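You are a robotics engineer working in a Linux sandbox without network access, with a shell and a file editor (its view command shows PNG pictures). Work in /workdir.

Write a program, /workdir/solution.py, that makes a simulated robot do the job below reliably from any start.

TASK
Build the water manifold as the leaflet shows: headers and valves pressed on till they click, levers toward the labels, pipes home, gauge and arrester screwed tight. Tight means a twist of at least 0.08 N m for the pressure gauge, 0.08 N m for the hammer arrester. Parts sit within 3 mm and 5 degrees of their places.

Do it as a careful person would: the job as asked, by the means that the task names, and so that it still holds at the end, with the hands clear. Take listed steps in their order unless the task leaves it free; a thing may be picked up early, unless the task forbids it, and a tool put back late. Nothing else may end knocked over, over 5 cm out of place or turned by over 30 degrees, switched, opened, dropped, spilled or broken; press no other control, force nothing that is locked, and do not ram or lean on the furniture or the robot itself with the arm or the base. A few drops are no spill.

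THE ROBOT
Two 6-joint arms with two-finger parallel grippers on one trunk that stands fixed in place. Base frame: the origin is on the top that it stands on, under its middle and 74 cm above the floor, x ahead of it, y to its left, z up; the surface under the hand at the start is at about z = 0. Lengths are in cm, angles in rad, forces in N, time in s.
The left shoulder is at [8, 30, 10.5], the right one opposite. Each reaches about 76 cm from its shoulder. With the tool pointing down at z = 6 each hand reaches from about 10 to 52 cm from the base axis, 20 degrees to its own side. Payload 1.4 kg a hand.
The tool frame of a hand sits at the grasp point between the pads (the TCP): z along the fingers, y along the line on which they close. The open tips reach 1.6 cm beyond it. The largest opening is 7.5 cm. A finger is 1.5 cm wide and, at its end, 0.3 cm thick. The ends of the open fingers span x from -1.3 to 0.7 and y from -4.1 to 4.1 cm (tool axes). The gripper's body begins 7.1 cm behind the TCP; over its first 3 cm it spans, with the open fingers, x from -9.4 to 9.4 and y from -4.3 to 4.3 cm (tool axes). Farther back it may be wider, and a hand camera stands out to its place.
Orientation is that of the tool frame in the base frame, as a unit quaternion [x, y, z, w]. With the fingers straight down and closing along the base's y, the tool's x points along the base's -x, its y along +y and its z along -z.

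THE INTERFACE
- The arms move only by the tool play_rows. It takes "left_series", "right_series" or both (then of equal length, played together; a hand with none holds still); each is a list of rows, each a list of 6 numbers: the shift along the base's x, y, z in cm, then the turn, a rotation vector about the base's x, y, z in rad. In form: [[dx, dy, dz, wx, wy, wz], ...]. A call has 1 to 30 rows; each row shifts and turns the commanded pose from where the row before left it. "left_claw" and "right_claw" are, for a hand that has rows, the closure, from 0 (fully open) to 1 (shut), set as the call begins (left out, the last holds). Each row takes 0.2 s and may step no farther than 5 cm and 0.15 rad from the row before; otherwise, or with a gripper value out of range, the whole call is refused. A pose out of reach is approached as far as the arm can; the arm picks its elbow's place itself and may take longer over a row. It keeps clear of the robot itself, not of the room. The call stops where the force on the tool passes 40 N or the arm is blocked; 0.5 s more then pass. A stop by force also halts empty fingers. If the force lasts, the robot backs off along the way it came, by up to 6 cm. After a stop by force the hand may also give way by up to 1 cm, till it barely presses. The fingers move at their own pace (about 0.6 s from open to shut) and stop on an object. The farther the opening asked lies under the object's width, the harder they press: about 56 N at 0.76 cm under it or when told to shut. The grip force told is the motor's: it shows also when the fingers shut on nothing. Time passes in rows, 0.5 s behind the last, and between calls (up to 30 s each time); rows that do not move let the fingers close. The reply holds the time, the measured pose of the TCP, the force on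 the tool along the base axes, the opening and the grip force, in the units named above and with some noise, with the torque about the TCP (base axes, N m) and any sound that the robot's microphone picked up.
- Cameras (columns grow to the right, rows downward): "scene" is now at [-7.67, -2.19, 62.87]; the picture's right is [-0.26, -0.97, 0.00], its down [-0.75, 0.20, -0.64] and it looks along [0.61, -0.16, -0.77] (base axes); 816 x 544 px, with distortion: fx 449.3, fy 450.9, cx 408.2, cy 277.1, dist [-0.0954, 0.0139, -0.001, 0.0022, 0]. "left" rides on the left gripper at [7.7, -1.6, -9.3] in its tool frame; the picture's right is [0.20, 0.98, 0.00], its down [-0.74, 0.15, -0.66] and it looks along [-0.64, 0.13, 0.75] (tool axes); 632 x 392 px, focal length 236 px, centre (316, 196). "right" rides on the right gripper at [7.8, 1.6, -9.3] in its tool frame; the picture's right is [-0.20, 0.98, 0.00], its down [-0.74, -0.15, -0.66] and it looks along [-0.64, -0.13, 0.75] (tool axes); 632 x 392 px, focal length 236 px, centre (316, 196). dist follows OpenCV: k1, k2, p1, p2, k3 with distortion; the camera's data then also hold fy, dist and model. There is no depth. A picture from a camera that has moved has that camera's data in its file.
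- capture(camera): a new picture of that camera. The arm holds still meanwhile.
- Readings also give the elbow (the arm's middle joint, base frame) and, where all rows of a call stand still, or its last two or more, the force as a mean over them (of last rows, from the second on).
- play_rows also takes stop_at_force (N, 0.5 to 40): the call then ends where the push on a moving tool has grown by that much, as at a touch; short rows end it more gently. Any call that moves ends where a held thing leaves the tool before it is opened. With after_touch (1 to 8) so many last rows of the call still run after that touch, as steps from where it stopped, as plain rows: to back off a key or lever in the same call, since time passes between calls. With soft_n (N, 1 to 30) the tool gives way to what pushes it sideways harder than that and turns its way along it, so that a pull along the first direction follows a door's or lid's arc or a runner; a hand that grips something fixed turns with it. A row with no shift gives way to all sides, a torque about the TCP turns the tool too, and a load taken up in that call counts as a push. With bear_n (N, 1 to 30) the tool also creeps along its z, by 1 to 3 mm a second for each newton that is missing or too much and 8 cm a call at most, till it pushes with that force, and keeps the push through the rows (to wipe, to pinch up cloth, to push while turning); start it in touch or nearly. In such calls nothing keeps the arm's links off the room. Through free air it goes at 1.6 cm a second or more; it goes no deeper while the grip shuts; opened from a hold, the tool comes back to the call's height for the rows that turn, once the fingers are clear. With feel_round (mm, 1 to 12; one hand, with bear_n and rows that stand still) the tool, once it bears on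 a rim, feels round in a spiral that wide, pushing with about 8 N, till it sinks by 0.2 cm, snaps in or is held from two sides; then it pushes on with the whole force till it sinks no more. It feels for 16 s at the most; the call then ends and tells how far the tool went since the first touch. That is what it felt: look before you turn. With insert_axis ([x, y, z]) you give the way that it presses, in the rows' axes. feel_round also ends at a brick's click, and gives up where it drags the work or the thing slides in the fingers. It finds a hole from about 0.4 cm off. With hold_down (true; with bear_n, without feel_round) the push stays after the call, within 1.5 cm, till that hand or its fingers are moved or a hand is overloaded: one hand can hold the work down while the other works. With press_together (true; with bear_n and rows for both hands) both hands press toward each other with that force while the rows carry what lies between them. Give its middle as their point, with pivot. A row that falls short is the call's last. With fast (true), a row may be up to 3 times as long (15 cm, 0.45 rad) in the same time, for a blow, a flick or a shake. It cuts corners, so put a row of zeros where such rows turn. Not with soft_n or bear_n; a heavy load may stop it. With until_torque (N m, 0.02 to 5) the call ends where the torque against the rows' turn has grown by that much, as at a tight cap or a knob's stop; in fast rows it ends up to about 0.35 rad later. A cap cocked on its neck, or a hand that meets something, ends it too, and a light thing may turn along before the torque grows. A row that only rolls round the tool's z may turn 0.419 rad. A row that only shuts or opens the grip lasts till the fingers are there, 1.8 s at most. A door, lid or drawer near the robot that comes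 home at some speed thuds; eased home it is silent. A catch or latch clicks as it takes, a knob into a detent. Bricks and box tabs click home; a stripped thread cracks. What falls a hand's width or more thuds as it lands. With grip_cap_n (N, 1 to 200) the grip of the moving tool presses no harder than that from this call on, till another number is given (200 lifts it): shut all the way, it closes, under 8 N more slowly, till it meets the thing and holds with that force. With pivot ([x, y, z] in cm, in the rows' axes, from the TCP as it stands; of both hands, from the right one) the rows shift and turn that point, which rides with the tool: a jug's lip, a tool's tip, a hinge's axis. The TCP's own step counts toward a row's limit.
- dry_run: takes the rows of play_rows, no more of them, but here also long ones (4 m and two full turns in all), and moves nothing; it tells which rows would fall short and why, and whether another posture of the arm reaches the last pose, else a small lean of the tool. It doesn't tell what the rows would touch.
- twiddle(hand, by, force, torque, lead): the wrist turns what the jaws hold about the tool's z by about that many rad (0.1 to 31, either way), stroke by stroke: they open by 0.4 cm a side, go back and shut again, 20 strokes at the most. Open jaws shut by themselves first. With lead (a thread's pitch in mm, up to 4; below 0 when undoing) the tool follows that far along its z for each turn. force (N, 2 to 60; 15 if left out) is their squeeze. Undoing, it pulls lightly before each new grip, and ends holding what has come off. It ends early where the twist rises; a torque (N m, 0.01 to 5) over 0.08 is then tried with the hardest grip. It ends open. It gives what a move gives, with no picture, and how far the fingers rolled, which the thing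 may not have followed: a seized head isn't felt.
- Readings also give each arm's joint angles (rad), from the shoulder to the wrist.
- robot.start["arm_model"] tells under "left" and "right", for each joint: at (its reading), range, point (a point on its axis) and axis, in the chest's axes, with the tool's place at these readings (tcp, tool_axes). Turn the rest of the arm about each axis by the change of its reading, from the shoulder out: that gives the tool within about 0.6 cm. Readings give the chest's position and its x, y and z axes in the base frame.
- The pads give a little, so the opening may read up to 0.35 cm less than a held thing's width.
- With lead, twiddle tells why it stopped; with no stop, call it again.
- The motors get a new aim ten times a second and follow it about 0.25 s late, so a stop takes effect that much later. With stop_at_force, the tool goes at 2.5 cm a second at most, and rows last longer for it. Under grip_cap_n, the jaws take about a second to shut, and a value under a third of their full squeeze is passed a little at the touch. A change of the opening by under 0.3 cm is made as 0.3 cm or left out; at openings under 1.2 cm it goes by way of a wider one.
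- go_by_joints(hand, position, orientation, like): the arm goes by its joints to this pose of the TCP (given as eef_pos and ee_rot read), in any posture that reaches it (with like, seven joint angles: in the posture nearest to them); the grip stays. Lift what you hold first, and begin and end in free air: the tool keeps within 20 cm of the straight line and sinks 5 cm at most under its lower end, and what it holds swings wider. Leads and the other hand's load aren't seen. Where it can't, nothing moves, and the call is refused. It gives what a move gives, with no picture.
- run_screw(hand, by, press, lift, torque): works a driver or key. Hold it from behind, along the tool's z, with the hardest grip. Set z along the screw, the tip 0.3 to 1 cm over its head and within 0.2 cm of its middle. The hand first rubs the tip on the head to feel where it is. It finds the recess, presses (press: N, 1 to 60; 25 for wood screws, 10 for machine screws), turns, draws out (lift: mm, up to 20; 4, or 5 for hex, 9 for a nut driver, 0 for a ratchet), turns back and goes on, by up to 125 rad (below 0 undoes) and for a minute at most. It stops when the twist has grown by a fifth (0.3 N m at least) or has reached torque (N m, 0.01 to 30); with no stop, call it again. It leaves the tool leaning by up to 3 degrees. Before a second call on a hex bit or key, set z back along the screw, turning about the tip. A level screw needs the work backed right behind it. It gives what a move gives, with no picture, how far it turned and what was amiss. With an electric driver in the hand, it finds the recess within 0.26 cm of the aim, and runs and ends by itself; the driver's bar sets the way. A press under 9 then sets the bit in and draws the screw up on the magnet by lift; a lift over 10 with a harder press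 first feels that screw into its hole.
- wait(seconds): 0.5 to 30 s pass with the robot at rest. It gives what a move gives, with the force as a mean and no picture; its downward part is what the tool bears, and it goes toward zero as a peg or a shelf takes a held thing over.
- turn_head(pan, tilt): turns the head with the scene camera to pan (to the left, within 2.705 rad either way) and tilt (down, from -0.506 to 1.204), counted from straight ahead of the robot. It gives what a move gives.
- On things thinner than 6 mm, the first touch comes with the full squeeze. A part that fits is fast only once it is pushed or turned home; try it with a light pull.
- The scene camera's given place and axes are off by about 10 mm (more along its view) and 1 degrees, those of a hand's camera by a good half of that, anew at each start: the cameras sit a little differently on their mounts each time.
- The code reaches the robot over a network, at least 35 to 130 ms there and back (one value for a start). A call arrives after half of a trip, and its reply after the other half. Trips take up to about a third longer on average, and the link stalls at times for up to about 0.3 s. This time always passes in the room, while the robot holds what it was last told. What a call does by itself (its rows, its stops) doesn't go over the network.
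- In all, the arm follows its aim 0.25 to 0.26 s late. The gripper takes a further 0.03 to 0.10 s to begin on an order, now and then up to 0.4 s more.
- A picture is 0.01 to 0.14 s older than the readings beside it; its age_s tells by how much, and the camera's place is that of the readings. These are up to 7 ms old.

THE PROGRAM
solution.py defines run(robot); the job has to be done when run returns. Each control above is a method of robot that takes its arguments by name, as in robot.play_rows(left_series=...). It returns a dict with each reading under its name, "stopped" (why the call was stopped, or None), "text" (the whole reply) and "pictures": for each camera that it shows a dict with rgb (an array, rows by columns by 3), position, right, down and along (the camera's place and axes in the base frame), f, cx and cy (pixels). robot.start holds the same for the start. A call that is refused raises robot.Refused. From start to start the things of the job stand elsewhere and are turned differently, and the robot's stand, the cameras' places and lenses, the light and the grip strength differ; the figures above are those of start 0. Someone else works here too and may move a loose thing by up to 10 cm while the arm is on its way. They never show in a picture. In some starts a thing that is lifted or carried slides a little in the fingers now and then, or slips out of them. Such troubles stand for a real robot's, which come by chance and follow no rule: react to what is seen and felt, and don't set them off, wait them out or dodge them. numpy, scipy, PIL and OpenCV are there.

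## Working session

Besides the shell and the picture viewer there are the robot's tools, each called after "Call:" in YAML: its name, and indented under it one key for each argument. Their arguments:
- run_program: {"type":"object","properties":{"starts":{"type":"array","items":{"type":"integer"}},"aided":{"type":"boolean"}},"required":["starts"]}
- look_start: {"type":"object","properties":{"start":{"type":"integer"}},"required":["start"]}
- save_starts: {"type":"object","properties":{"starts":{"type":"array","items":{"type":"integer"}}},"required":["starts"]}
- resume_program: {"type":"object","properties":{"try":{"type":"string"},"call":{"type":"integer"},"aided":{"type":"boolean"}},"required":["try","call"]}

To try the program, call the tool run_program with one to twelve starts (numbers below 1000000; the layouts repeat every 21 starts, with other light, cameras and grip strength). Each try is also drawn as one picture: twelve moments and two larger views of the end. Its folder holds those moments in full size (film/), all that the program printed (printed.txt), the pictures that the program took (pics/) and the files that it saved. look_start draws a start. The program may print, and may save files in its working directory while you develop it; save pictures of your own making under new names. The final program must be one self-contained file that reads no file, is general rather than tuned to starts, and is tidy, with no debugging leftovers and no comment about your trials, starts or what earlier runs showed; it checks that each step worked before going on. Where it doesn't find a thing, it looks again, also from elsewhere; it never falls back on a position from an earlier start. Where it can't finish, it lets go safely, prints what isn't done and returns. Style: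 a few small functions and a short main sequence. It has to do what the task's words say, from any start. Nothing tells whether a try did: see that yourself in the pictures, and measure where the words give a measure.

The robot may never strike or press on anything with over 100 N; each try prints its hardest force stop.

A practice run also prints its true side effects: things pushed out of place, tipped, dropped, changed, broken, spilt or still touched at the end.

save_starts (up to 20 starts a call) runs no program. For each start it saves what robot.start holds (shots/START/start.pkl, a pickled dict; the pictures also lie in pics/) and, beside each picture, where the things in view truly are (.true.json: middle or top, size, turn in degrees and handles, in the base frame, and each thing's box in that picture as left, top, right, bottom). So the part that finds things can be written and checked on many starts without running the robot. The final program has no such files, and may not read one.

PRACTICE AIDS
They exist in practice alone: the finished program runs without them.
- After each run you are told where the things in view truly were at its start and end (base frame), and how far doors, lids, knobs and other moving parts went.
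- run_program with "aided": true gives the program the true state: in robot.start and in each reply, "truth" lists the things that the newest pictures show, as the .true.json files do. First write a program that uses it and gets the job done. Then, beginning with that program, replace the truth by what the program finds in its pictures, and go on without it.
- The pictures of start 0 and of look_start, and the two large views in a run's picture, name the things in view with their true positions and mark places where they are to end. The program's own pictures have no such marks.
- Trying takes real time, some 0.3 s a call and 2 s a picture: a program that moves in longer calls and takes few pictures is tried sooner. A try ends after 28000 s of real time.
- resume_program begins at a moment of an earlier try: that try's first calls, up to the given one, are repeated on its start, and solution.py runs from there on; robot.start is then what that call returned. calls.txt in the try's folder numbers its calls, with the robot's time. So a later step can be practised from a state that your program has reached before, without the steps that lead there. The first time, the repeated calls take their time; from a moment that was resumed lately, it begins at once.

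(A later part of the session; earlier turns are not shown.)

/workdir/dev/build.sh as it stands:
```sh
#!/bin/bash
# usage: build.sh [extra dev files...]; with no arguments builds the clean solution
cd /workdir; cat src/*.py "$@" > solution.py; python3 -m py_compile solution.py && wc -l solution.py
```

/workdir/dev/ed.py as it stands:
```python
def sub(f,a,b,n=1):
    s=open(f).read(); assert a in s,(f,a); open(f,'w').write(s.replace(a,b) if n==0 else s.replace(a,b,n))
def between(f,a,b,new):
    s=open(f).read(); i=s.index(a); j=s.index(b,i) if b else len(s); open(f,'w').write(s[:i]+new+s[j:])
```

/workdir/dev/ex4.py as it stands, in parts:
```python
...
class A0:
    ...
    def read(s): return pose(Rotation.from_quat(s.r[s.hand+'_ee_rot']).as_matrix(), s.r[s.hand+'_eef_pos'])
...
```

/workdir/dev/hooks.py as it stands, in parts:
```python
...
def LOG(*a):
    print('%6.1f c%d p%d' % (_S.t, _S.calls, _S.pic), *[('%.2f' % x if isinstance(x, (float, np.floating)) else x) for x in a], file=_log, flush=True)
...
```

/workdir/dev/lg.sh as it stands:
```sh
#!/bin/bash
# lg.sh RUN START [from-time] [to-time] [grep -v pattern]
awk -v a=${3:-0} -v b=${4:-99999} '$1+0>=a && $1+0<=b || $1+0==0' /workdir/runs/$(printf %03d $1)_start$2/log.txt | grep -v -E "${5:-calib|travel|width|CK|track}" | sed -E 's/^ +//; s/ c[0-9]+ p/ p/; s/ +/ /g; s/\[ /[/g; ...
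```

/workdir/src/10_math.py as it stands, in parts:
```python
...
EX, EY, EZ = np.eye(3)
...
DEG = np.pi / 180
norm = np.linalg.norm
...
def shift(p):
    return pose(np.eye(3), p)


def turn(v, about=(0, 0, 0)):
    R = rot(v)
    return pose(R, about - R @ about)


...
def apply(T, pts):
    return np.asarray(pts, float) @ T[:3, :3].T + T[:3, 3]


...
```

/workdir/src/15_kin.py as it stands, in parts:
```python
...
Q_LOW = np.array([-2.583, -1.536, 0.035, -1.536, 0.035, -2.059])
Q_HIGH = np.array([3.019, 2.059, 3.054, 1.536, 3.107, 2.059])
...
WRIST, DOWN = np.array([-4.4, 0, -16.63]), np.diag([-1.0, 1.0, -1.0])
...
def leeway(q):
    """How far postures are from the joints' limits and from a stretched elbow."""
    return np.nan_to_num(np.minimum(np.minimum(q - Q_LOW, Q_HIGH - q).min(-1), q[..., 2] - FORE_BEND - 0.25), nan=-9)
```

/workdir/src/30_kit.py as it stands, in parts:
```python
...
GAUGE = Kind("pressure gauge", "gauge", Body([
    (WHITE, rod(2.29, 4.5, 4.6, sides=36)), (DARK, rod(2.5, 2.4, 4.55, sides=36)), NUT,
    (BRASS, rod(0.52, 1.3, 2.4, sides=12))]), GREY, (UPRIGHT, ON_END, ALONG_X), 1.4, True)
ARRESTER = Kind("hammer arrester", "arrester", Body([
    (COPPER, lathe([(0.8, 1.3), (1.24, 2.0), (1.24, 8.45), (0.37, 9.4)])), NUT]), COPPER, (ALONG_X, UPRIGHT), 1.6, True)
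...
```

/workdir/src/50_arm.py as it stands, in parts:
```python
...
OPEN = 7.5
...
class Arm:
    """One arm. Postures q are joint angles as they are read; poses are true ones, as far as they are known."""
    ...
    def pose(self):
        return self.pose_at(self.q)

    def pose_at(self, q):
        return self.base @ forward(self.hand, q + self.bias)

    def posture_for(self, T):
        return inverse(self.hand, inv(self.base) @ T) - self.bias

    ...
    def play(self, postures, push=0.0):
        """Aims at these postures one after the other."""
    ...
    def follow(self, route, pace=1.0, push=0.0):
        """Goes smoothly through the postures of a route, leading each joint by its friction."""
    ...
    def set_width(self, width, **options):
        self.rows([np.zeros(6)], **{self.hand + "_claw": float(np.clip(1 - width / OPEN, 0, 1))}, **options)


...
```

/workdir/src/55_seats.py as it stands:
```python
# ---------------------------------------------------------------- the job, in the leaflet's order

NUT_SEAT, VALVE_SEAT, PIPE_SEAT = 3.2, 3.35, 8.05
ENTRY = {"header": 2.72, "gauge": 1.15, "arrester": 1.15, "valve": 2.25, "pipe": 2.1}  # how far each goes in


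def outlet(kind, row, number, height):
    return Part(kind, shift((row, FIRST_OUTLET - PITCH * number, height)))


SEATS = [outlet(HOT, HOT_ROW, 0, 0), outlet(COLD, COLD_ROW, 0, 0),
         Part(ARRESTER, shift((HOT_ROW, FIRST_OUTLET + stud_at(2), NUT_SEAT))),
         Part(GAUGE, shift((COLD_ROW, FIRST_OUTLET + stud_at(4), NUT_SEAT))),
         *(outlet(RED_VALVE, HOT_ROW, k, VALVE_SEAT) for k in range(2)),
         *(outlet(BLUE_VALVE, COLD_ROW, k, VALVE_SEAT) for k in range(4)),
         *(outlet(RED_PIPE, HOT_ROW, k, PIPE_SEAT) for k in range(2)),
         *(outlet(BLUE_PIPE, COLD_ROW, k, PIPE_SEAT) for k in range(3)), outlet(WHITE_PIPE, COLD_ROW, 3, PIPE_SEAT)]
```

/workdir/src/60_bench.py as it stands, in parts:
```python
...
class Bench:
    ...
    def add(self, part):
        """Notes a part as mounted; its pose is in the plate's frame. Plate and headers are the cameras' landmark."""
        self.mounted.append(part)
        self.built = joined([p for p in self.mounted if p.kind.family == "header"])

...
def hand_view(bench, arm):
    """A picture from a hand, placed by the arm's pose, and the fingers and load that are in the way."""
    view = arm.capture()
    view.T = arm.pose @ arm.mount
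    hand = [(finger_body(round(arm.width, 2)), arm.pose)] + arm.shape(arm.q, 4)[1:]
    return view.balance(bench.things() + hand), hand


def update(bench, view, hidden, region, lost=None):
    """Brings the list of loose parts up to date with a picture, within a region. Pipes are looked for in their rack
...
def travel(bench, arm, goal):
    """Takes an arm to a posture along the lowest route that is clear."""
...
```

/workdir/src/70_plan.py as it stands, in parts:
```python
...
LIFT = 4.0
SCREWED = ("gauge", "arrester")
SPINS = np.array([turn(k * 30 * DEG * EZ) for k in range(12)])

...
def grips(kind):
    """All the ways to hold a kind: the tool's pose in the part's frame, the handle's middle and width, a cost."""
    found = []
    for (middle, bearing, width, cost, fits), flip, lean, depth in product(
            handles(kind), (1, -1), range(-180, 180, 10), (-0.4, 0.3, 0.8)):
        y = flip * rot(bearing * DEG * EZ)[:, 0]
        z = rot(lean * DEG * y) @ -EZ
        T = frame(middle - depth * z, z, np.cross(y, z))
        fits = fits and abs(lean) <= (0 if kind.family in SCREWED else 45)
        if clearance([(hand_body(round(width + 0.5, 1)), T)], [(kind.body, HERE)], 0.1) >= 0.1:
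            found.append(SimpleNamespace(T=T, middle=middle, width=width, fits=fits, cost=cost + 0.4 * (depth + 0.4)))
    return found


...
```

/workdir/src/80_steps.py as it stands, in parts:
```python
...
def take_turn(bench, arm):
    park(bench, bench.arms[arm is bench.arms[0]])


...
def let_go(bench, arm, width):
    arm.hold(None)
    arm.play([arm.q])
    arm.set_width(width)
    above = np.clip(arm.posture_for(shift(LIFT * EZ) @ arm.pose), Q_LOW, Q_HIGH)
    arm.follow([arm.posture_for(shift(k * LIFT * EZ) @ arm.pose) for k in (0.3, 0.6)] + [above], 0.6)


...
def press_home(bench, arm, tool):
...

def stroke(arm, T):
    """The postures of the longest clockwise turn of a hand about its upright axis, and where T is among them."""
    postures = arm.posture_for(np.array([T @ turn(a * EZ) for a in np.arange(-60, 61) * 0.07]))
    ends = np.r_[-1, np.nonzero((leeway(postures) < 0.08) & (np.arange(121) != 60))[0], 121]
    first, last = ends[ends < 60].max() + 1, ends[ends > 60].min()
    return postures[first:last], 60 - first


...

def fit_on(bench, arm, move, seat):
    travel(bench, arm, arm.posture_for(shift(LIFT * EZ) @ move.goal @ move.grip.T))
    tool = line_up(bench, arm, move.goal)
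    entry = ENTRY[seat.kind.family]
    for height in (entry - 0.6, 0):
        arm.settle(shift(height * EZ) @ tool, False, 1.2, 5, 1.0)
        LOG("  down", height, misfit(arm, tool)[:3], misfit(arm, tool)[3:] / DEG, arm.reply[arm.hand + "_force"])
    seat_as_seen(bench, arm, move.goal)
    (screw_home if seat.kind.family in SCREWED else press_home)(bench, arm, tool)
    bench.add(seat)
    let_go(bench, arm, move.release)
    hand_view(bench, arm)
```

```bash
cd /workdir; W=260 dev/lg.sh 14 1 0 2000 "calib|travel|width|CK|track|settle|load|held"
```

```text
0.0 p43 PLAN hammer arrester [23.37 -9.17 5.6 ] right steps 1 h[0. 0. 4.8] w4.5/4.5 tilt 0->0 to [44. -12. 5.] up1 cost 0.0
384.8 p45 lineup [0.15 0.51 2. ] [0.57 0.13 1.14] sag [0. 0. 0. 0. 0. 0.]
388.3 p46 lineup [0.01 0.05 -0.2 ] [0.14 0.36 0.06] sag [0. -0.25 -0.09 0.12 0.3 0.21]
391.9 p46 down 0.55 [-0.04 0.01 0.64] [-0.12 0.31 0.02] [1.4, 1.3, -0.6]
394.8 p46 down 0 [-0.03 0.07 0.6 ] [0.2 -0.34 0.03] [2.0, 0.3, 0.8]
394.8 p47 stroke 16 14
408.1 p47 turn 0 12 2.43 14.30 1.38/-0.05/95 1.27/-0.09/76 [42.8, -13.0, 10.3] 0 off [-0.03 0.08 0.4 ]
421.6 p47 turn 1 19.20 2.43 15.50 1.09/-0.07/37 0.94/-0.07/16 [42.8, -13.0, 10.2] 0 off [-0.04 0.12 0.51]
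435.1 p47 turn 2 19.20 2.43 15.80 1.07/-0.04/-23 1.21/-0.08/-43 [42.8, -13.0, 10.2] 0 off [-0.06 0.07 0.59]
448.4 p47 turn 3 19.20 2.43 15.50 1.28/-0.10/-82 1.19/-0.09/-102 [42.8, -13.0, 10.2] 0 off [-0.06 0.07 0.58]
462.0 p47 turn 4 19.20 2.43 15.90 1.07/-0.08/-140 1.06/-0.07/-160 [42.8, -13.0, 10.1] 0 off [-0.04 0.12 0.69]
475.1 p47 turn 5 19.20 2.43 15.70 1.51/-0.07/161 1.08/-0.06/141 [42.8, -13.0, 10.1] 0 off [-0.05 0.05 0.66]
489.2 p47 turn 6 19.20 2.43 16.10 1.02/-0.03/101 1.31/-0.08/81 [42.8, -13.0, 10.1] 0 off [-0.03 0.15 0.68]
502.7 p47 turn 7 19.20 2.43 16.20 1.35/-0.05/42 1.19/-0.08/22 [42.8, -13.0, 10.1] 0 off [-0.04 0.09 0.78]
515.3 p47 turn 8 19.20 2.43 15.50 1.17/-0.05/-16 1.10/-0.06/-37 [42.8, -13.0, 10.0] 0 off [-0.05 0.07 0.83]
528.9 p47 turn 9 19.20 2.43 15.70 1.19/-0.06/-76 1.17/-0.07/-96 [42.8, -13.0, 10.0] 0 off [-0.06 0.15 0.82]
542.2 p47 turn 10 19.20 2.43 15.90 1.16/-0.04/-135 1.03/-0.06/-155 [42.8, -13.0, 10.0] 0 off [-0.04 0.17 0.81]
555.5 p47 turn 11 19.20 2.43 15.30 0.97/-0.08/166 1.21/-0.06/146 [42.8, -13.0, 9.9] 0 off [-0.04 0.15 0.87]
569.5 p47 turn 12 19.20 2.43 15.80 1.01/-0.06/107 1.02/-0.03/87 [42.8, -13.0, 9.9] 0 off [-0.05 0.19 0.86]
582.8 p47 turn 13 19.20 2.43 15.80 0.84/-0.05/47 0.81/-0.05/27 [42.8, -13.0, 9.9] 0 off [-0.05 0.23 0.95]
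595.3 p47 turn 14 19.20 2.43 15.60 0.90/-0.04/-12 1.05/-0.05/-32 [42.8, -13.0, 9.8] 0 off [-0.03 0.29 0.87]
608.1 p47 turn 15 19.20 2.43 15.60 0.89/-0.08/-71 1.21/-0.04/-91 [42.8, -13.0, 9.8] 0 off [-0.04 0.23 0.97]
612.7 p48 DONE hammer arrester true-seat [0. 0. 0.1] true [42.8, -13.0, 9.8] yaw -92.00 tilt 0 [5.1, 14.5]
627.2 p49 update pressure [23.5 29.1 3.3] 0.54
627.2 p49 PLAN pressure gauge [23.47 29.14 3.26] left steps 2 h[0. 0. 3.5] w7.0/7.0 tilt 3->0 to [23. -9. 1.] up1 cost 0.0
660.0 p51 PLAN pressure gauge [23.37 -9.17 3.2 ] right steps 1 h[0. 0. 3.5] w7.0/7.0 tilt 0->0 to [34. -23. 5.] up1 cost 0.0
696.9 p53 lineup [0.04 0.35 2.33] [1.15 0.02 1.2 ] sag [0. 0. 0. 0. 0. 0.]
700.1 p54 lineup [-0.15 0.07 0.37] [0.46 0.24 -0.4 ] sag [-0.15 0.11 0.17 -0.66 0.02 -0.09]
703.5 p55 lineup [0.01 0.07 0.21] [0.08 0.11 -0.31] sag [-0.29 0.15 0.28 -0.87 0.01 -0.19]
706.8 p55 down 0.55 [-0.07 -0. 0.64] [-0.23 -0.02 -0.21] [-0.5, -0.1, -2.3]
709.6 p55 down 0 [0.01 -0.09 0.56] [-0.39 -0.5 -0.2 ] [-1.4, 0.8, 1.5]
709.6 p56 stroke 60 55
740.2 p56 turn 0 6 4.90 5.00 0.50/-0.07/104 0.52/-0.11/64 0.35/-0.08/24 0.64/-0.08/-17 0.69/-0.08/-57 0.53/-0.09/-93 [32.8, -24.0, 7.8] 0 off [-0.17 -0.21 -0.09]
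771.4 p56 turn 1 6 4.98 8.10 0.34/-0.09/-132 0.49/-0.08/-172 0.35/-0.07/148 0.81/-0.06/108 1.01/-0.08/68 0.85/-0.07/32 [32.8, -24.0, 7.7] 0 off [-0.16 -0.22 -0.02]
802.6 p56 turn 2 6 4.90 6.00 0.42/-0.06/-8 0.32/-0.09/-48 0.36/-0.07/-88 0.82/-0.12/-128 0.90/-0.05/-169 0.92/-0.06/154 [32.8, -24.0, 7.5] 0 off [-0.13 -0.15 -0.05]
833.5 p56 turn 3 6 4.98 8.40 0.30/-0.08/115 0.29/-0.12/76 0.36/-0.07/35 0.89/-0.07/-5 1.13/-0.06/-45 0.92/-0.10/-82 [32.8, -24.0, 7.4] 0 off [-0.15 -0.21 0. ]
864.9 p56 turn 4 6 5.00 8.00 0.23/-0.08/-121 0.29/-0.07/-161 0.41/-0.13/159 1.00/-0.18/143 1.23/-0.09/143 1.10/-0.23/143 [32.8, -24.0, 7.4] 0 off [-0.09 0.12 -0.12]
895.7 p56 turn 5 6 5.00 7.90 0.33/-0.12/143 0.42/-0.21/143 0.48/-0.24/143 1.01/-0.19/143 1.29/-0.14/143 1.21/-0.23/143 [32.8, -24.0, 7.4] 0 off [-0.1 0.09 -0.14]
927.0 p56 turn 6 9.60 4.98 11.10 0.41/-0.25/143 0.48/-0.28/143 0.60/-0.35/143 1.20/-0.22/143 1.36/-0.15/143 1.44/-0.30/143 [32.8, -24.0, 7.4] 0 off [-0.05 0.2 -0.04]
959.1 p56 cpu total 12.33
```

```bash
cd /workdir; cat > dev/r1.py <<'E'
exec(open('/workdir/dev/dv2.py').read())
for f in ('013_start1/ck152.pkl','013_start0/'+sorted(os.listdir('runs/013_start0'))[1]):
    d=pickle.load(open('runs/'+f,'rb')); print(f)
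    for a in d['arms']:
        A=Arm.__new__(Arm); vars(A).update(a); print(A.hand,'bias',A.bias/DEG)
        for name,xy in (('arr',(6.5,-3)),('gauge',(-3.5,-14))):
            out=[]
            for z in (7.5,8.5,9,9.5,10.5):
                p=apply(d['plate'],(*xy,z-1.8)); q=A.posture_for(np.array([pose(DOWN,p)@turn(k*5*DEG*EZ) for k in range(72)]))
                out.append('%.1f:%d/%d/%d'%(z,*(5*(leeway(q)>m).sum() for m in (0.03,0.06,0.1))))
            print('  ',name,out)
E
ls runs/013_start0 | head -4; python3 dev/r1.py
```

```text
calls.txt
ck43.pkl
ck46.pkl
film
013_start1/ck152.pkl
left bias [ 0.044  0.518  0.216 -0.239  2.382 -5.099]
   arr ['7.5:0/0/0', '8.5:0/0/0', '9.0:0/0/0', '9.5:0/0/0', '10.5:0/0/0']
   gauge ['7.5:0/0/0', '8.5:0/0/0', '9.0:0/0/0', '9.5:0/0/0', '10.5:0/0/0']
right bias [-0.592  0.127 -0.247 -0.342 -1.657 -0.317]
   arr ['7.5:245/245/235', '8.5:245/245/170', '9.0:245/205/140', '9.5:220/170/120', '10.5:155/130/80']
   gauge ['7.5:250/245/240', '8.5:250/245/240', '9.0:250/245/240', '9.5:250/245/240', '10.5:250/245/240']
013_start0/ck43.pkl
left bias [-0.029  0.939  0.333  0.358 -1.531  3.767]
   arr ['7.5:0/0/0', '8.5:0/0/0', '9.0:0/0/0', '9.5:0/0/0', '10.5:0/0/0']
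   gauge ['7.5:0/0/0', '8.5:0/0/0', '9.0:0/0/0', '9.5:0/0/0', '10.5:0/0/0']
right bias [-0.975 -0.134  0.57   2.806  1.811  0.509]
   arr ['7.5:245/240/235', '8.5:245/240/235', '9.0:245/240/235', '9.5:245/240/235', '10.5:245/240/235']
   gauge ['7.5:250/245/245', '8.5:250/245/245', '9.0:250/245/245', '9.5:250/245/245', '10.5:250/245/245']
```

```bash
cd /workdir; python3 - <<'E'
exec(open('dev/ed.py').read())
f='src/80_steps.py'
between(f,'def stroke(','def fit_on','''def stroke(bench, arm, T, lean):
    """The postures of the longest clockwise turn that an arm can make about a nut, gripping it at T."""
    postures = arm.posture_for(np.array([T @ turn(-a * EZ) @ pose(DOWN) @ turn(lean * EY) for a in np.arange(180) * 0.07]))
    ends = np.r_[-1, np.nonzero(leeway(postures) < 0.05)[0], len(postures)]
    k = np.diff(ends).argmax()
    return postures[ends[k] + 1:ends[k + 1]]


def screw_tight(bench, seat, squeeze=None):
    """Turns a nut down stroke by stroke. The grip is just hard enough to slip once the nut is well tight."""
    height, width, force = NUT_GRIPS[seat.kind]
    T = bench.plate @ seat.T @ shift(height * EZ)
    options = [(stroke(bench, arm, T, lean * DEG), arm, abs(lean)) for arm in bench.arms for lean in (0, 8, -8)]
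    postures, arm, _ = max(options, key=lambda option: len(option[0]) - 2 * option[2])
    LOG("stroke", arm.hand, len(postures), _)
    take_turn(bench, arm)
    arm.set_width(width)
    above = [arm.posture_for(shift(rise * EZ) @ arm.pose_at(postures[0])) for rise in (7, 5, 3, 1.5)]
    travel(bench, arm, np.clip(above[0], Q_LOW + 0.03, Q_HIGH - 0.03))
    arm.follow([*np.clip(above, Q_LOW + 0.03, Q_HIGH - 0.03), postures[0]], 0.6)
    twists, tight = [], 0
    while len(twists) < 70:
        arm.set_width(0, grip_cap_n=force)
        n = len(twists)
        for segment in np.array_split(postures[1:], 1 + len(postures) // 11):
            arm.follow(segment, 0.8, 3.0)
            twists.append(arm.reply[arm.hand + "_torque"][2])
            tight = tight + 1 if twists[-1] > np.median(twists) + 0.17 else 0
            if tight == 2:
                break
        t = [t for t in arm.reply["truth"] if t["name"] == seat.kind.name][0]
        LOG("  turn", force, arm.width, arm.reply[arm.hand + "_finger_force"], twists[n:], t["yaw"], t["centre"], "off", arm.pose[:3, 3] - T[:3, 3])
        if tight == 2:
            force, tight = force * 1.6, 0
            if force > 100:
                break
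        arm.play([arm.q])
        arm.set_width(width, grip_cap_n=200)
        arm.follow(postures[:1 + np.argmin(norm(postures - arm.q, axis=1))][::-1], 1.3)
    arm.set_width(width, grip_cap_n=200)
    arm.follow([np.clip(arm.posture_for(shift(rise * EZ) @ arm.pose), Q_LOW + 0.03, Q_HIGH - 0.03) for rise in (1.5, 3, 5, 7)], 0.6)


''')
sub(f,'''    (screw_home if seat.kind.family in SCREWED else press_home)(bench, arm, tool)
    bench.add(seat)
    let_go(bench, arm, move.release)
    hand_view(bench, arm)
''','''    if seat.kind not in NUT_GRIPS:
        press_home(bench, arm, tool)
    bench.add(seat)
    let_go(bench, arm, move.release)
    if seat.kind in NUT_GRIPS:
        screw_tight(bench, seat)
    hand_view(bench, arm)
''')
sub(f,"SLIPS =","NUT_GRIPS = {GAUGE: (4.1, OPEN, 20), ARRESTER: (3.8, 4.8, 45)}  # the tool's height, the opening and the squeeze\nSLIPS =")
sub('src/70_plan.py','fits = fits and abs(lean) <= (0 if kind.family in SCREWED else 45)','fits = fits and abs(lean) <= 45')
sub('src/70_plan.py','SCREWED = ("gauge", "arrester")\n','')
sub('src/55_seats.py','= 3.2, 3.35, 8.05','= 3.3, 3.38, 8.05')
sub('src/55_seats.py','"gauge": 1.15, "arrester": 1.15','"gauge": 1.05, "arrester": 1.05')
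E
dev/build.sh dev/hooks.py
```

```text
1499 solution.py
```

Call:
resume_program:
  try: "013_start1"
  call: 152
  aided: true

```text
start 1: the program ran to its end; ended at 875 s after 200 calls; force stops 0; side effects: none; picture: runs/015_start1/film.png
truly, at the start (base frame, cm): blue plastic pipe middle [40.8, -35.0, 5.4], turned -90.0 degrees; blue plastic pipe middle [40.8, -41.0, 5.4], turned -90.0 degrees; blue plastic pipe middle [40.8, -47.0, 5.4], turned -90.0 degrees; white plastic pipe middle [47.8, -35.0, 5.4], turned -90.0 degrees; red plastic pipe middle [47.8, -41.0, 5.4], turned -90.0 degrees; red plastic pipe middle [47.8, -47.0, 5.4], turned -90.0 degrees; cold water header middle [36.1, 13.5, 3.7], turned 0.0 degrees; pressure gauge middle [23.2, 28.1, 3.2], turned 112.0 degrees; blue lever valve middle [14.5, -53.8, 1.1], turned -149.0 degrees; blue lever valve middle [14.4, -19.5, 1.1], turned -106.0 degrees; blue lever valve middle [24.8, -50.6, 2.0], turned 62.0 degrees; blue lever valve middle [47.4, -30.9, 2.0], turned -87.0 degrees; hot water header middle [36.1, 20.5, 3.7], turned 0.0 degrees; hammer arrester middle [47.3, 31.3, 2.2], turned -50.0 degrees; red lever valve middle [33.8, -42.4, 2.0], turned 133.0 degrees; red lever valve middle [47.1, -57.5, 1.3], turned -42.0 degrees
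truly, at the end (base frame, cm): blue plastic pipe middle [40.8, -35.0, 5.4], turned -90.0 degrees; blue plastic pipe middle [40.8, -41.0, 5.4], turned -90.0 degrees; blue plastic pipe middle [40.8, -47.0, 5.4], turned -90.0 degrees; white plastic pipe middle [47.8, -35.0, 5.4], turned -90.0 degrees; red plastic pipe middle [47.8, -41.0, 5.4], turned -90.0 degrees; red plastic pipe middle [47.8, -47.0, 5.4], turned -90.0 degrees; cold water header middle [32.8, -9.5, 4.6], turned -90.0 degrees; pressure gauge middle [32.8, -24.0, 7.4], turned 142.0 degrees; blue lever valve middle [14.5, -53.8, 1.1], turned -149.0 degrees; blue lever valve middle [14.4, -19.5, 1.1], turned -106.0 degrees; blue lever valve middle [47.4, -30.9, 2.0], turned -87.0 degrees; hot water header middle [42.8, -4.0, 4.6], turned -90.0 degrees; hammer arrester middle [42.8, -13.0, 9.7], turned -131.0 degrees; red lever valve middle [33.8, -42.3, 2.0], turned 133.0 degrees; plumbing parts board middle [36.3, -10.0, 1.4], turned -90.0 degrees; manifold mounting plate middle [36.3, -10.0, 2.7], turned -90.0 degrees
stopped in row 11 (right hand): the held thing left the tool; the commanded pose is now the measured one
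```

```bash
cd /workdir; ls; ls src dev runs; wc -l src/*; cat dev/lg.sh; cat dev/build.sh
```

```text
__pycache__
dev
pics
runs
shots
solution.py
src
start0
v
dev:
build.sh
c1.py
c2.py
c3.py
cam.py
crop.py
dv.py
dv2.py
e1.py
e2.py
ed.py
ex1.py
ex2.py
ex3.py
ex4.py
ex5.py
exbase.py
f1.py
f2.py
f3.py
f4.py
fake.py
g1.py
g2.py
g3.py
g4.py
geo.py
h4.pkl
hooks.py
k1.py
k2.py
k3.py
k4.py
k5.py
k6.py
k7.py
k8.py
kin.py
kin0.py
l1.py
lg.sh
mont.py
p1.py
parts0.py
r1.py
resume.txt
s1.py
s2.py
s3.py
s4.py
s5.py
s6.py
t1.py
t2.py
t3.py
t4.py
t5.py
t6.py
t7.py
t8.py
tracks.pkl
tracks2.pkl
trk0.py
trk1.py
txt.py
views6.pkl
whoami.py

runs:
002_start1
004_start0
005_start11
005_start3
006_start11
006_start13
006_start20
006_start3
006_start7
006_start9
007_start3
008_start0
008_start1
008_start3
008_start4
009_start0
009_start13
009_start2
009_start20
009_start6
010_start0
010_start1
011_start0
011_start1
012_start1
013_start0
013_start1
013_start3
014_start1
015_start1

src:
10_math.py
15_kin.py
20_body.py
30_kit.py
40_view.py
45_find.py
50_arm.py
55_seats.py
60_bench.py
70_plan.py
80_steps.py
90_main.py
   74 src/10_math.py
   47 src/15_kin.py
  106 src/20_body.py
  118 src/30_kit.py
  156 src/40_view.py
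  137 src/45_find.py
  144 src/50_arm.py
   19 src/55_seats.py
  220 src/60_bench.py
  152 src/70_plan.py
  202 src/80_steps.py
   42 src/90_main.py
 1417 total
#!/bin/bash
# lg.sh RUN START [from-time] [to-time] [grep -v pattern]
awk -v a=${3:-0} -v b=${4:-99999} '$1+0>=a && $1+0<=b || $1+0==0' /workdir/runs/$(printf %03d $1)_start$2/log.txt | grep -v -E "${5:-calib|travel|width|CK|track}" | sed -E 's/^ +//; s/ c[0-9]+ p/ p/; s/ +/ /g; s/\[ /[/g; s/ cpu [0-9.]+//' | cut -c1-${W:-190}
#!/bin/bash
# usage: build.sh [extra dev files...]; with no arguments builds the clean solution
cd /workdir; cat src/*.py "$@" > solution.py; python3 -m py_compile solution.py && wc -l solution.py
```

```bash
cd /workdir; W=200 dev/lg.sh 15 1 | tail -120
```

```text
0.0 p43 PLAN hammer arrester [23.37 -9.17 5.6 ] right steps 1 h[0. 0. 4.8] w4.5/4.5 tilt 20->20 to [44. -12. 5.] up1 cost 0.1
375.8 p44 settle right miss [0.05 0.22 0.14|0.1 -0.3 0.4] F [0.3, -0.9, -0.7] tare 1.00
383.2 p45 load [0.7, 0.7, 0.62, 0.54] 109 [-0.00 -0.06 -0.04|0.6 0.4 -0.8]
383.2 p45 held est-true [-0.03 -0.27 0.05] true [43.1, -12.7, 13.7] yaw -137.00 tilt 1
383.2 p45 lineup [0.3 0.11 2.36] [-0.93 0.1 -0.22] sag [0. 0. 0. 0. 0. 0.]
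386.6 p45 settle right miss [0.16 0.06 -0.01|-0.1 -0.3 -0.0] F [1.0, 0.6, -1.9] tare 0.86
386.6 p46 load [0.63, 0.56, 0.34, 0.48] 109 [0.15 0.03 0.28|-0.3 -0.1 0.5]
386.6 p46 held est-true [-0.02 -0.21 0.06] true [42.9, -12.9, 11.0] yaw -136.00 tilt 1
386.6 p46 lineup [0.13 0.11 -0.3 ] [0.45 -0.51 -0.38] sag [-0.07 -0.14 0.07 0.15 -0.19 -0.02]
390.1 p46 settle right miss [-0.07 0.08 0.25|0.1 -0.2 -0.2] F [0.0, 0.1, -1.0] tare 0.60
390.1 p47 load [0.65, 0.58, 0.49, 0.58] 109 [-0.01 -0.00 0.04|0.0 0.1 0.0]
390.1 p47 held est-true [-0.05 -0.24 0.05] true [42.8, -12.9, 11.5] yaw -136.00 tilt 1
390.1 p47 lineup [-0.01 0.03 0.21] [0.25 -0.15 -0.25] sag [-0.17 -0.01 0.11 -0.05 -0.23 -0.23]
393.6 p47 settle right miss [-0.18 0.02 0.52|0.2 -0.0 0.1] F [2.0, 0.9, 0.8] tare 0.60
393.6 p47 down 0.45 [-0.18 0.04 0.97] [0.22 -0.03 0.09] [2.0, 0.9, 0.8]
396.4 p47 settle right miss [-0.01 -0.03 0.50|0.2 -0.4 0.2] F [-0.6, -1.0, 0.9] tare 0.60
396.4 p47 down 0 [0.03 -0.02 0.5 ] [0.19 -0.39 0.21] [-0.6, -1.0, 0.9]
396.4 p48 load [0.64, 0.61, 0.3, 0.41] 108 [0.03 -0.03 -0.02|0.2 0.4 -0.3]
396.4 p48 held est-true [-0.04 -0.17 -0.04] true [42.8, -13.0, 10.3] yaw -135.00 tilt 0
400.8 p48 stroke right 60 0
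433.9 p48 turn 45 2.41 40.40 [0.08, 0.09, 0.08, 0.09, 0.05, 0.06] -10.00 [42.8, -13.0, 10.2] off [-0.1 0.18 -0.35]
464.2 p48 turn 45 2.39 40.10 [0.05, 0.08, 0.06, 0.07, 0.11, 0.12] 118.00 [42.8, -13.0, 10.0] off [-0.1 -0.07 -0.46]
494.1 p48 turn 45 2.39 40.80 [0.08, 0.07, 0.09, 0.09, 0.06, 0.07] -117.00 [42.8, -13.0, 9.9] off [-0.13 -0.17 -0.55]
523.8 p48 turn 45 2.39 40.50 [0.09, 0.1, 0.04, 0.08, 0.05, 0.06] 8.00 [42.8, -13.0, 9.8] off [-0.12 -0.12 -0.59]
553.7 p48 turn 45 2.39 40.00 [0.07, 0.1, 0.12, 0.24, 0.3, 0.32] -136.00 [42.8, -13.0, 9.7] off [-0.15 0.01 -0.72]
572.9 p48 say play_rows stopped in row 11 (right hand): the held thing left the tool; the commanded pose is now the measured one
587.6 p49 update pressure [23.5 29.2 3.2] 0.55
587.6 p49 PLAN pressure gauge [23.48 29.2 3.25] left steps 2 h[0. 0. 3.5] w7.0/7.0 tilt 3->0 to [23. -9. 1.] up1 cost 0.0
596.6 p50 settle left miss [-0.19 -0.36 -0.10|-0.9 0.3 -0.1] F [-0.1, -0.1, -0.8] tare 1.00
612.1 p51 load [0.86, 0.86, 0.3, 0.27] 155 [-0.32 -0.01 0.15|0.3 -1.2 -0.0]
612.1 p51 held est-true [-0.05 -0.05 -0.11] true [22.1, -10.4, 7.6] yaw -129.00 tilt 3
617.1 p51 settle left miss [0.10 -0.04 0.11|0.7 -1.2 -0.2] F [-0.4, 1.8, -1.3] tare 1.00
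620.6 p51 PLAN pressure gauge [23.37 -9.17 3.2 ] right steps 1 h[0. 0. 3.5] w7.0/7.0 tilt 0->0 to [34. -23. 5.] up1 cost 0.0
648.5 p52 settle right miss [-0.16 -0.03 0.11|-0.1 0.0 0.4] F [-1.3, -0.5, -0.5] tare 0.60
657.3 p53 load [0.78, 0.77, 0.34, 0.35] 144 [-0.08 -0.02 -0.01|-0.3 0.7 0.4]
657.3 p53 held est-true [-0.11 -0.17 -0.15] true [33.0, -23.8, 11.5] yaw 142.00 tilt 0
657.3 p53 lineup [0.21 0.11 2.43] [1.58 -0.56 0.59] sag [0. 0. 0. 0. 0. 0.]
660.7 p53 settle right miss [-0.16 -0.09 0.04|0.2 0.3 0.1] F [-0.2, -0.4, -1.9] tare 0.30
660.7 p54 load [0.76, 0.76, 0.31, 0.22] 144 [-0.01 -0.02 0.02|0.0 0.0 0.2]
660.7 p54 held est-true [-0.13 -0.04 -0.2 ] true [32.7, -24.1, 9.1] yaw 141.00 tilt 2
660.7 p54 lineup [-0.08 -0.26 0.01] [-0.05 0.19 -0.46] sag [0.2 -0.01 -0.06 -0.24 0.08 0.28]
664.1 p54 settle right miss [0.02 -0.01 -0.01|0.0 -0.0 -0.0] F [-1.1, -0.5, -1.8] tare 0.28
664.1 p55 load [0.78, 0.78, 0.34, 0.26] 145 [-0.02 -0.01 0.01|0.1 -0.1 0.1]
664.1 p55 held est-true [-0.19 -0.11 -0.13] true [32.9, -23.8, 9.0] yaw 142.00 tilt 2
664.1 p55 lineup [0.06 -0.02 -0.01] [-0.13 -0.12 -0.22] sag [0.23 -0.02 -0.08 -0.2 0.1 0.3 ]
667.5 p55 settle right miss [-0.05 -0.05 0.04|-0.2 0.3 -0.2] F [-0.2, -1.1, -0.6] tare 0.28
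667.5 p55 down 0.45 [-0.06 -0.06 0.5 ] [-0.24 0.31 -0.23] [-0.2, -1.1, -0.6]
670.3 p55 settle right miss [-0.05 -0.08 0.47|-0.2 -0.1 -0.1] F [-1.1, -0.7, 2.2] tare 0.28
670.3 p55 down 0 [-0.04 -0.09 0.47] [-0.15 -0.09 -0.14] [-1.1, -0.7, 2.2]
670.3 p56 load [0.81, 0.81, 0.31, 0.32] 145 [-0.04 -0.01 0.01|0.2 -0.8 0.0]
670.3 p56 held est-true [-0.14 -0.1 -0.24] true [32.8, -23.9, 8.0] yaw 142.00 tilt 3
674.5 p56 stroke right 62 0
709.4 p56 turn 20 4.88 18.70 [0.07, 0.05, 0.06, 0.05, 0.05, 0.06] -100.00 [32.8, -24.0, 7.8] off [-0.1 0.32 -0.21]
740.4 p56 turn 20 4.86 19.70 [0.06, 0.07, 0.08, 0.08, 0.06, 0.06] 16.00 [32.8, -24.0, 7.6] off [-0.31 -0.27 -0.35]
771.0 p56 turn 20 4.88 19.00 [0.11, 0.09, 0.07, 0.08, 0.13, 0.05] 130.00 [32.8, -24.0, 7.5] off [-0.26 -0.11 -0.3 ]
801.8 p56 turn 20 4.90 19.20 [0.08, 0.05, 0.06, 0.06, 0.05, 0.09] -114.00 [32.8, -24.0, 7.4] off [-0.26 -0.04 -0.3 ]
827.2 p56 turn 20 4.88 17.50 [0.08, 0.13, 0.58, 0.3] 142.00 [32.8, -24.0, 7.3] off [-0.21 -0.13 -0.37]
844.0 p56 turn 32.00 4.50 27.20 [0.71, 0.32] 142.00 [32.8, -24.0, 7.3] off [0.69 1.03 -0.28]
857.8 p56 turn 51.20 4.85 50.40 [1.22, 1.36] 142.00 [32.8, -24.0, 7.4] off [-0.03 0.04 -0.31]
871.5 p56 turn 81.92 4.85 50.00 [1.18, 1.29] 142.00 [32.8, -24.0, 7.4] off [-0.04 0.08 -0.28]
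875.1 p57 DONE pressure gauge true-seat [0. 0. 0.] true [32.8, -24.0, 7.4] yaw 142.00 tilt 0 [5.1, 9.7]
875.1 p57 cpu total 13.13
```

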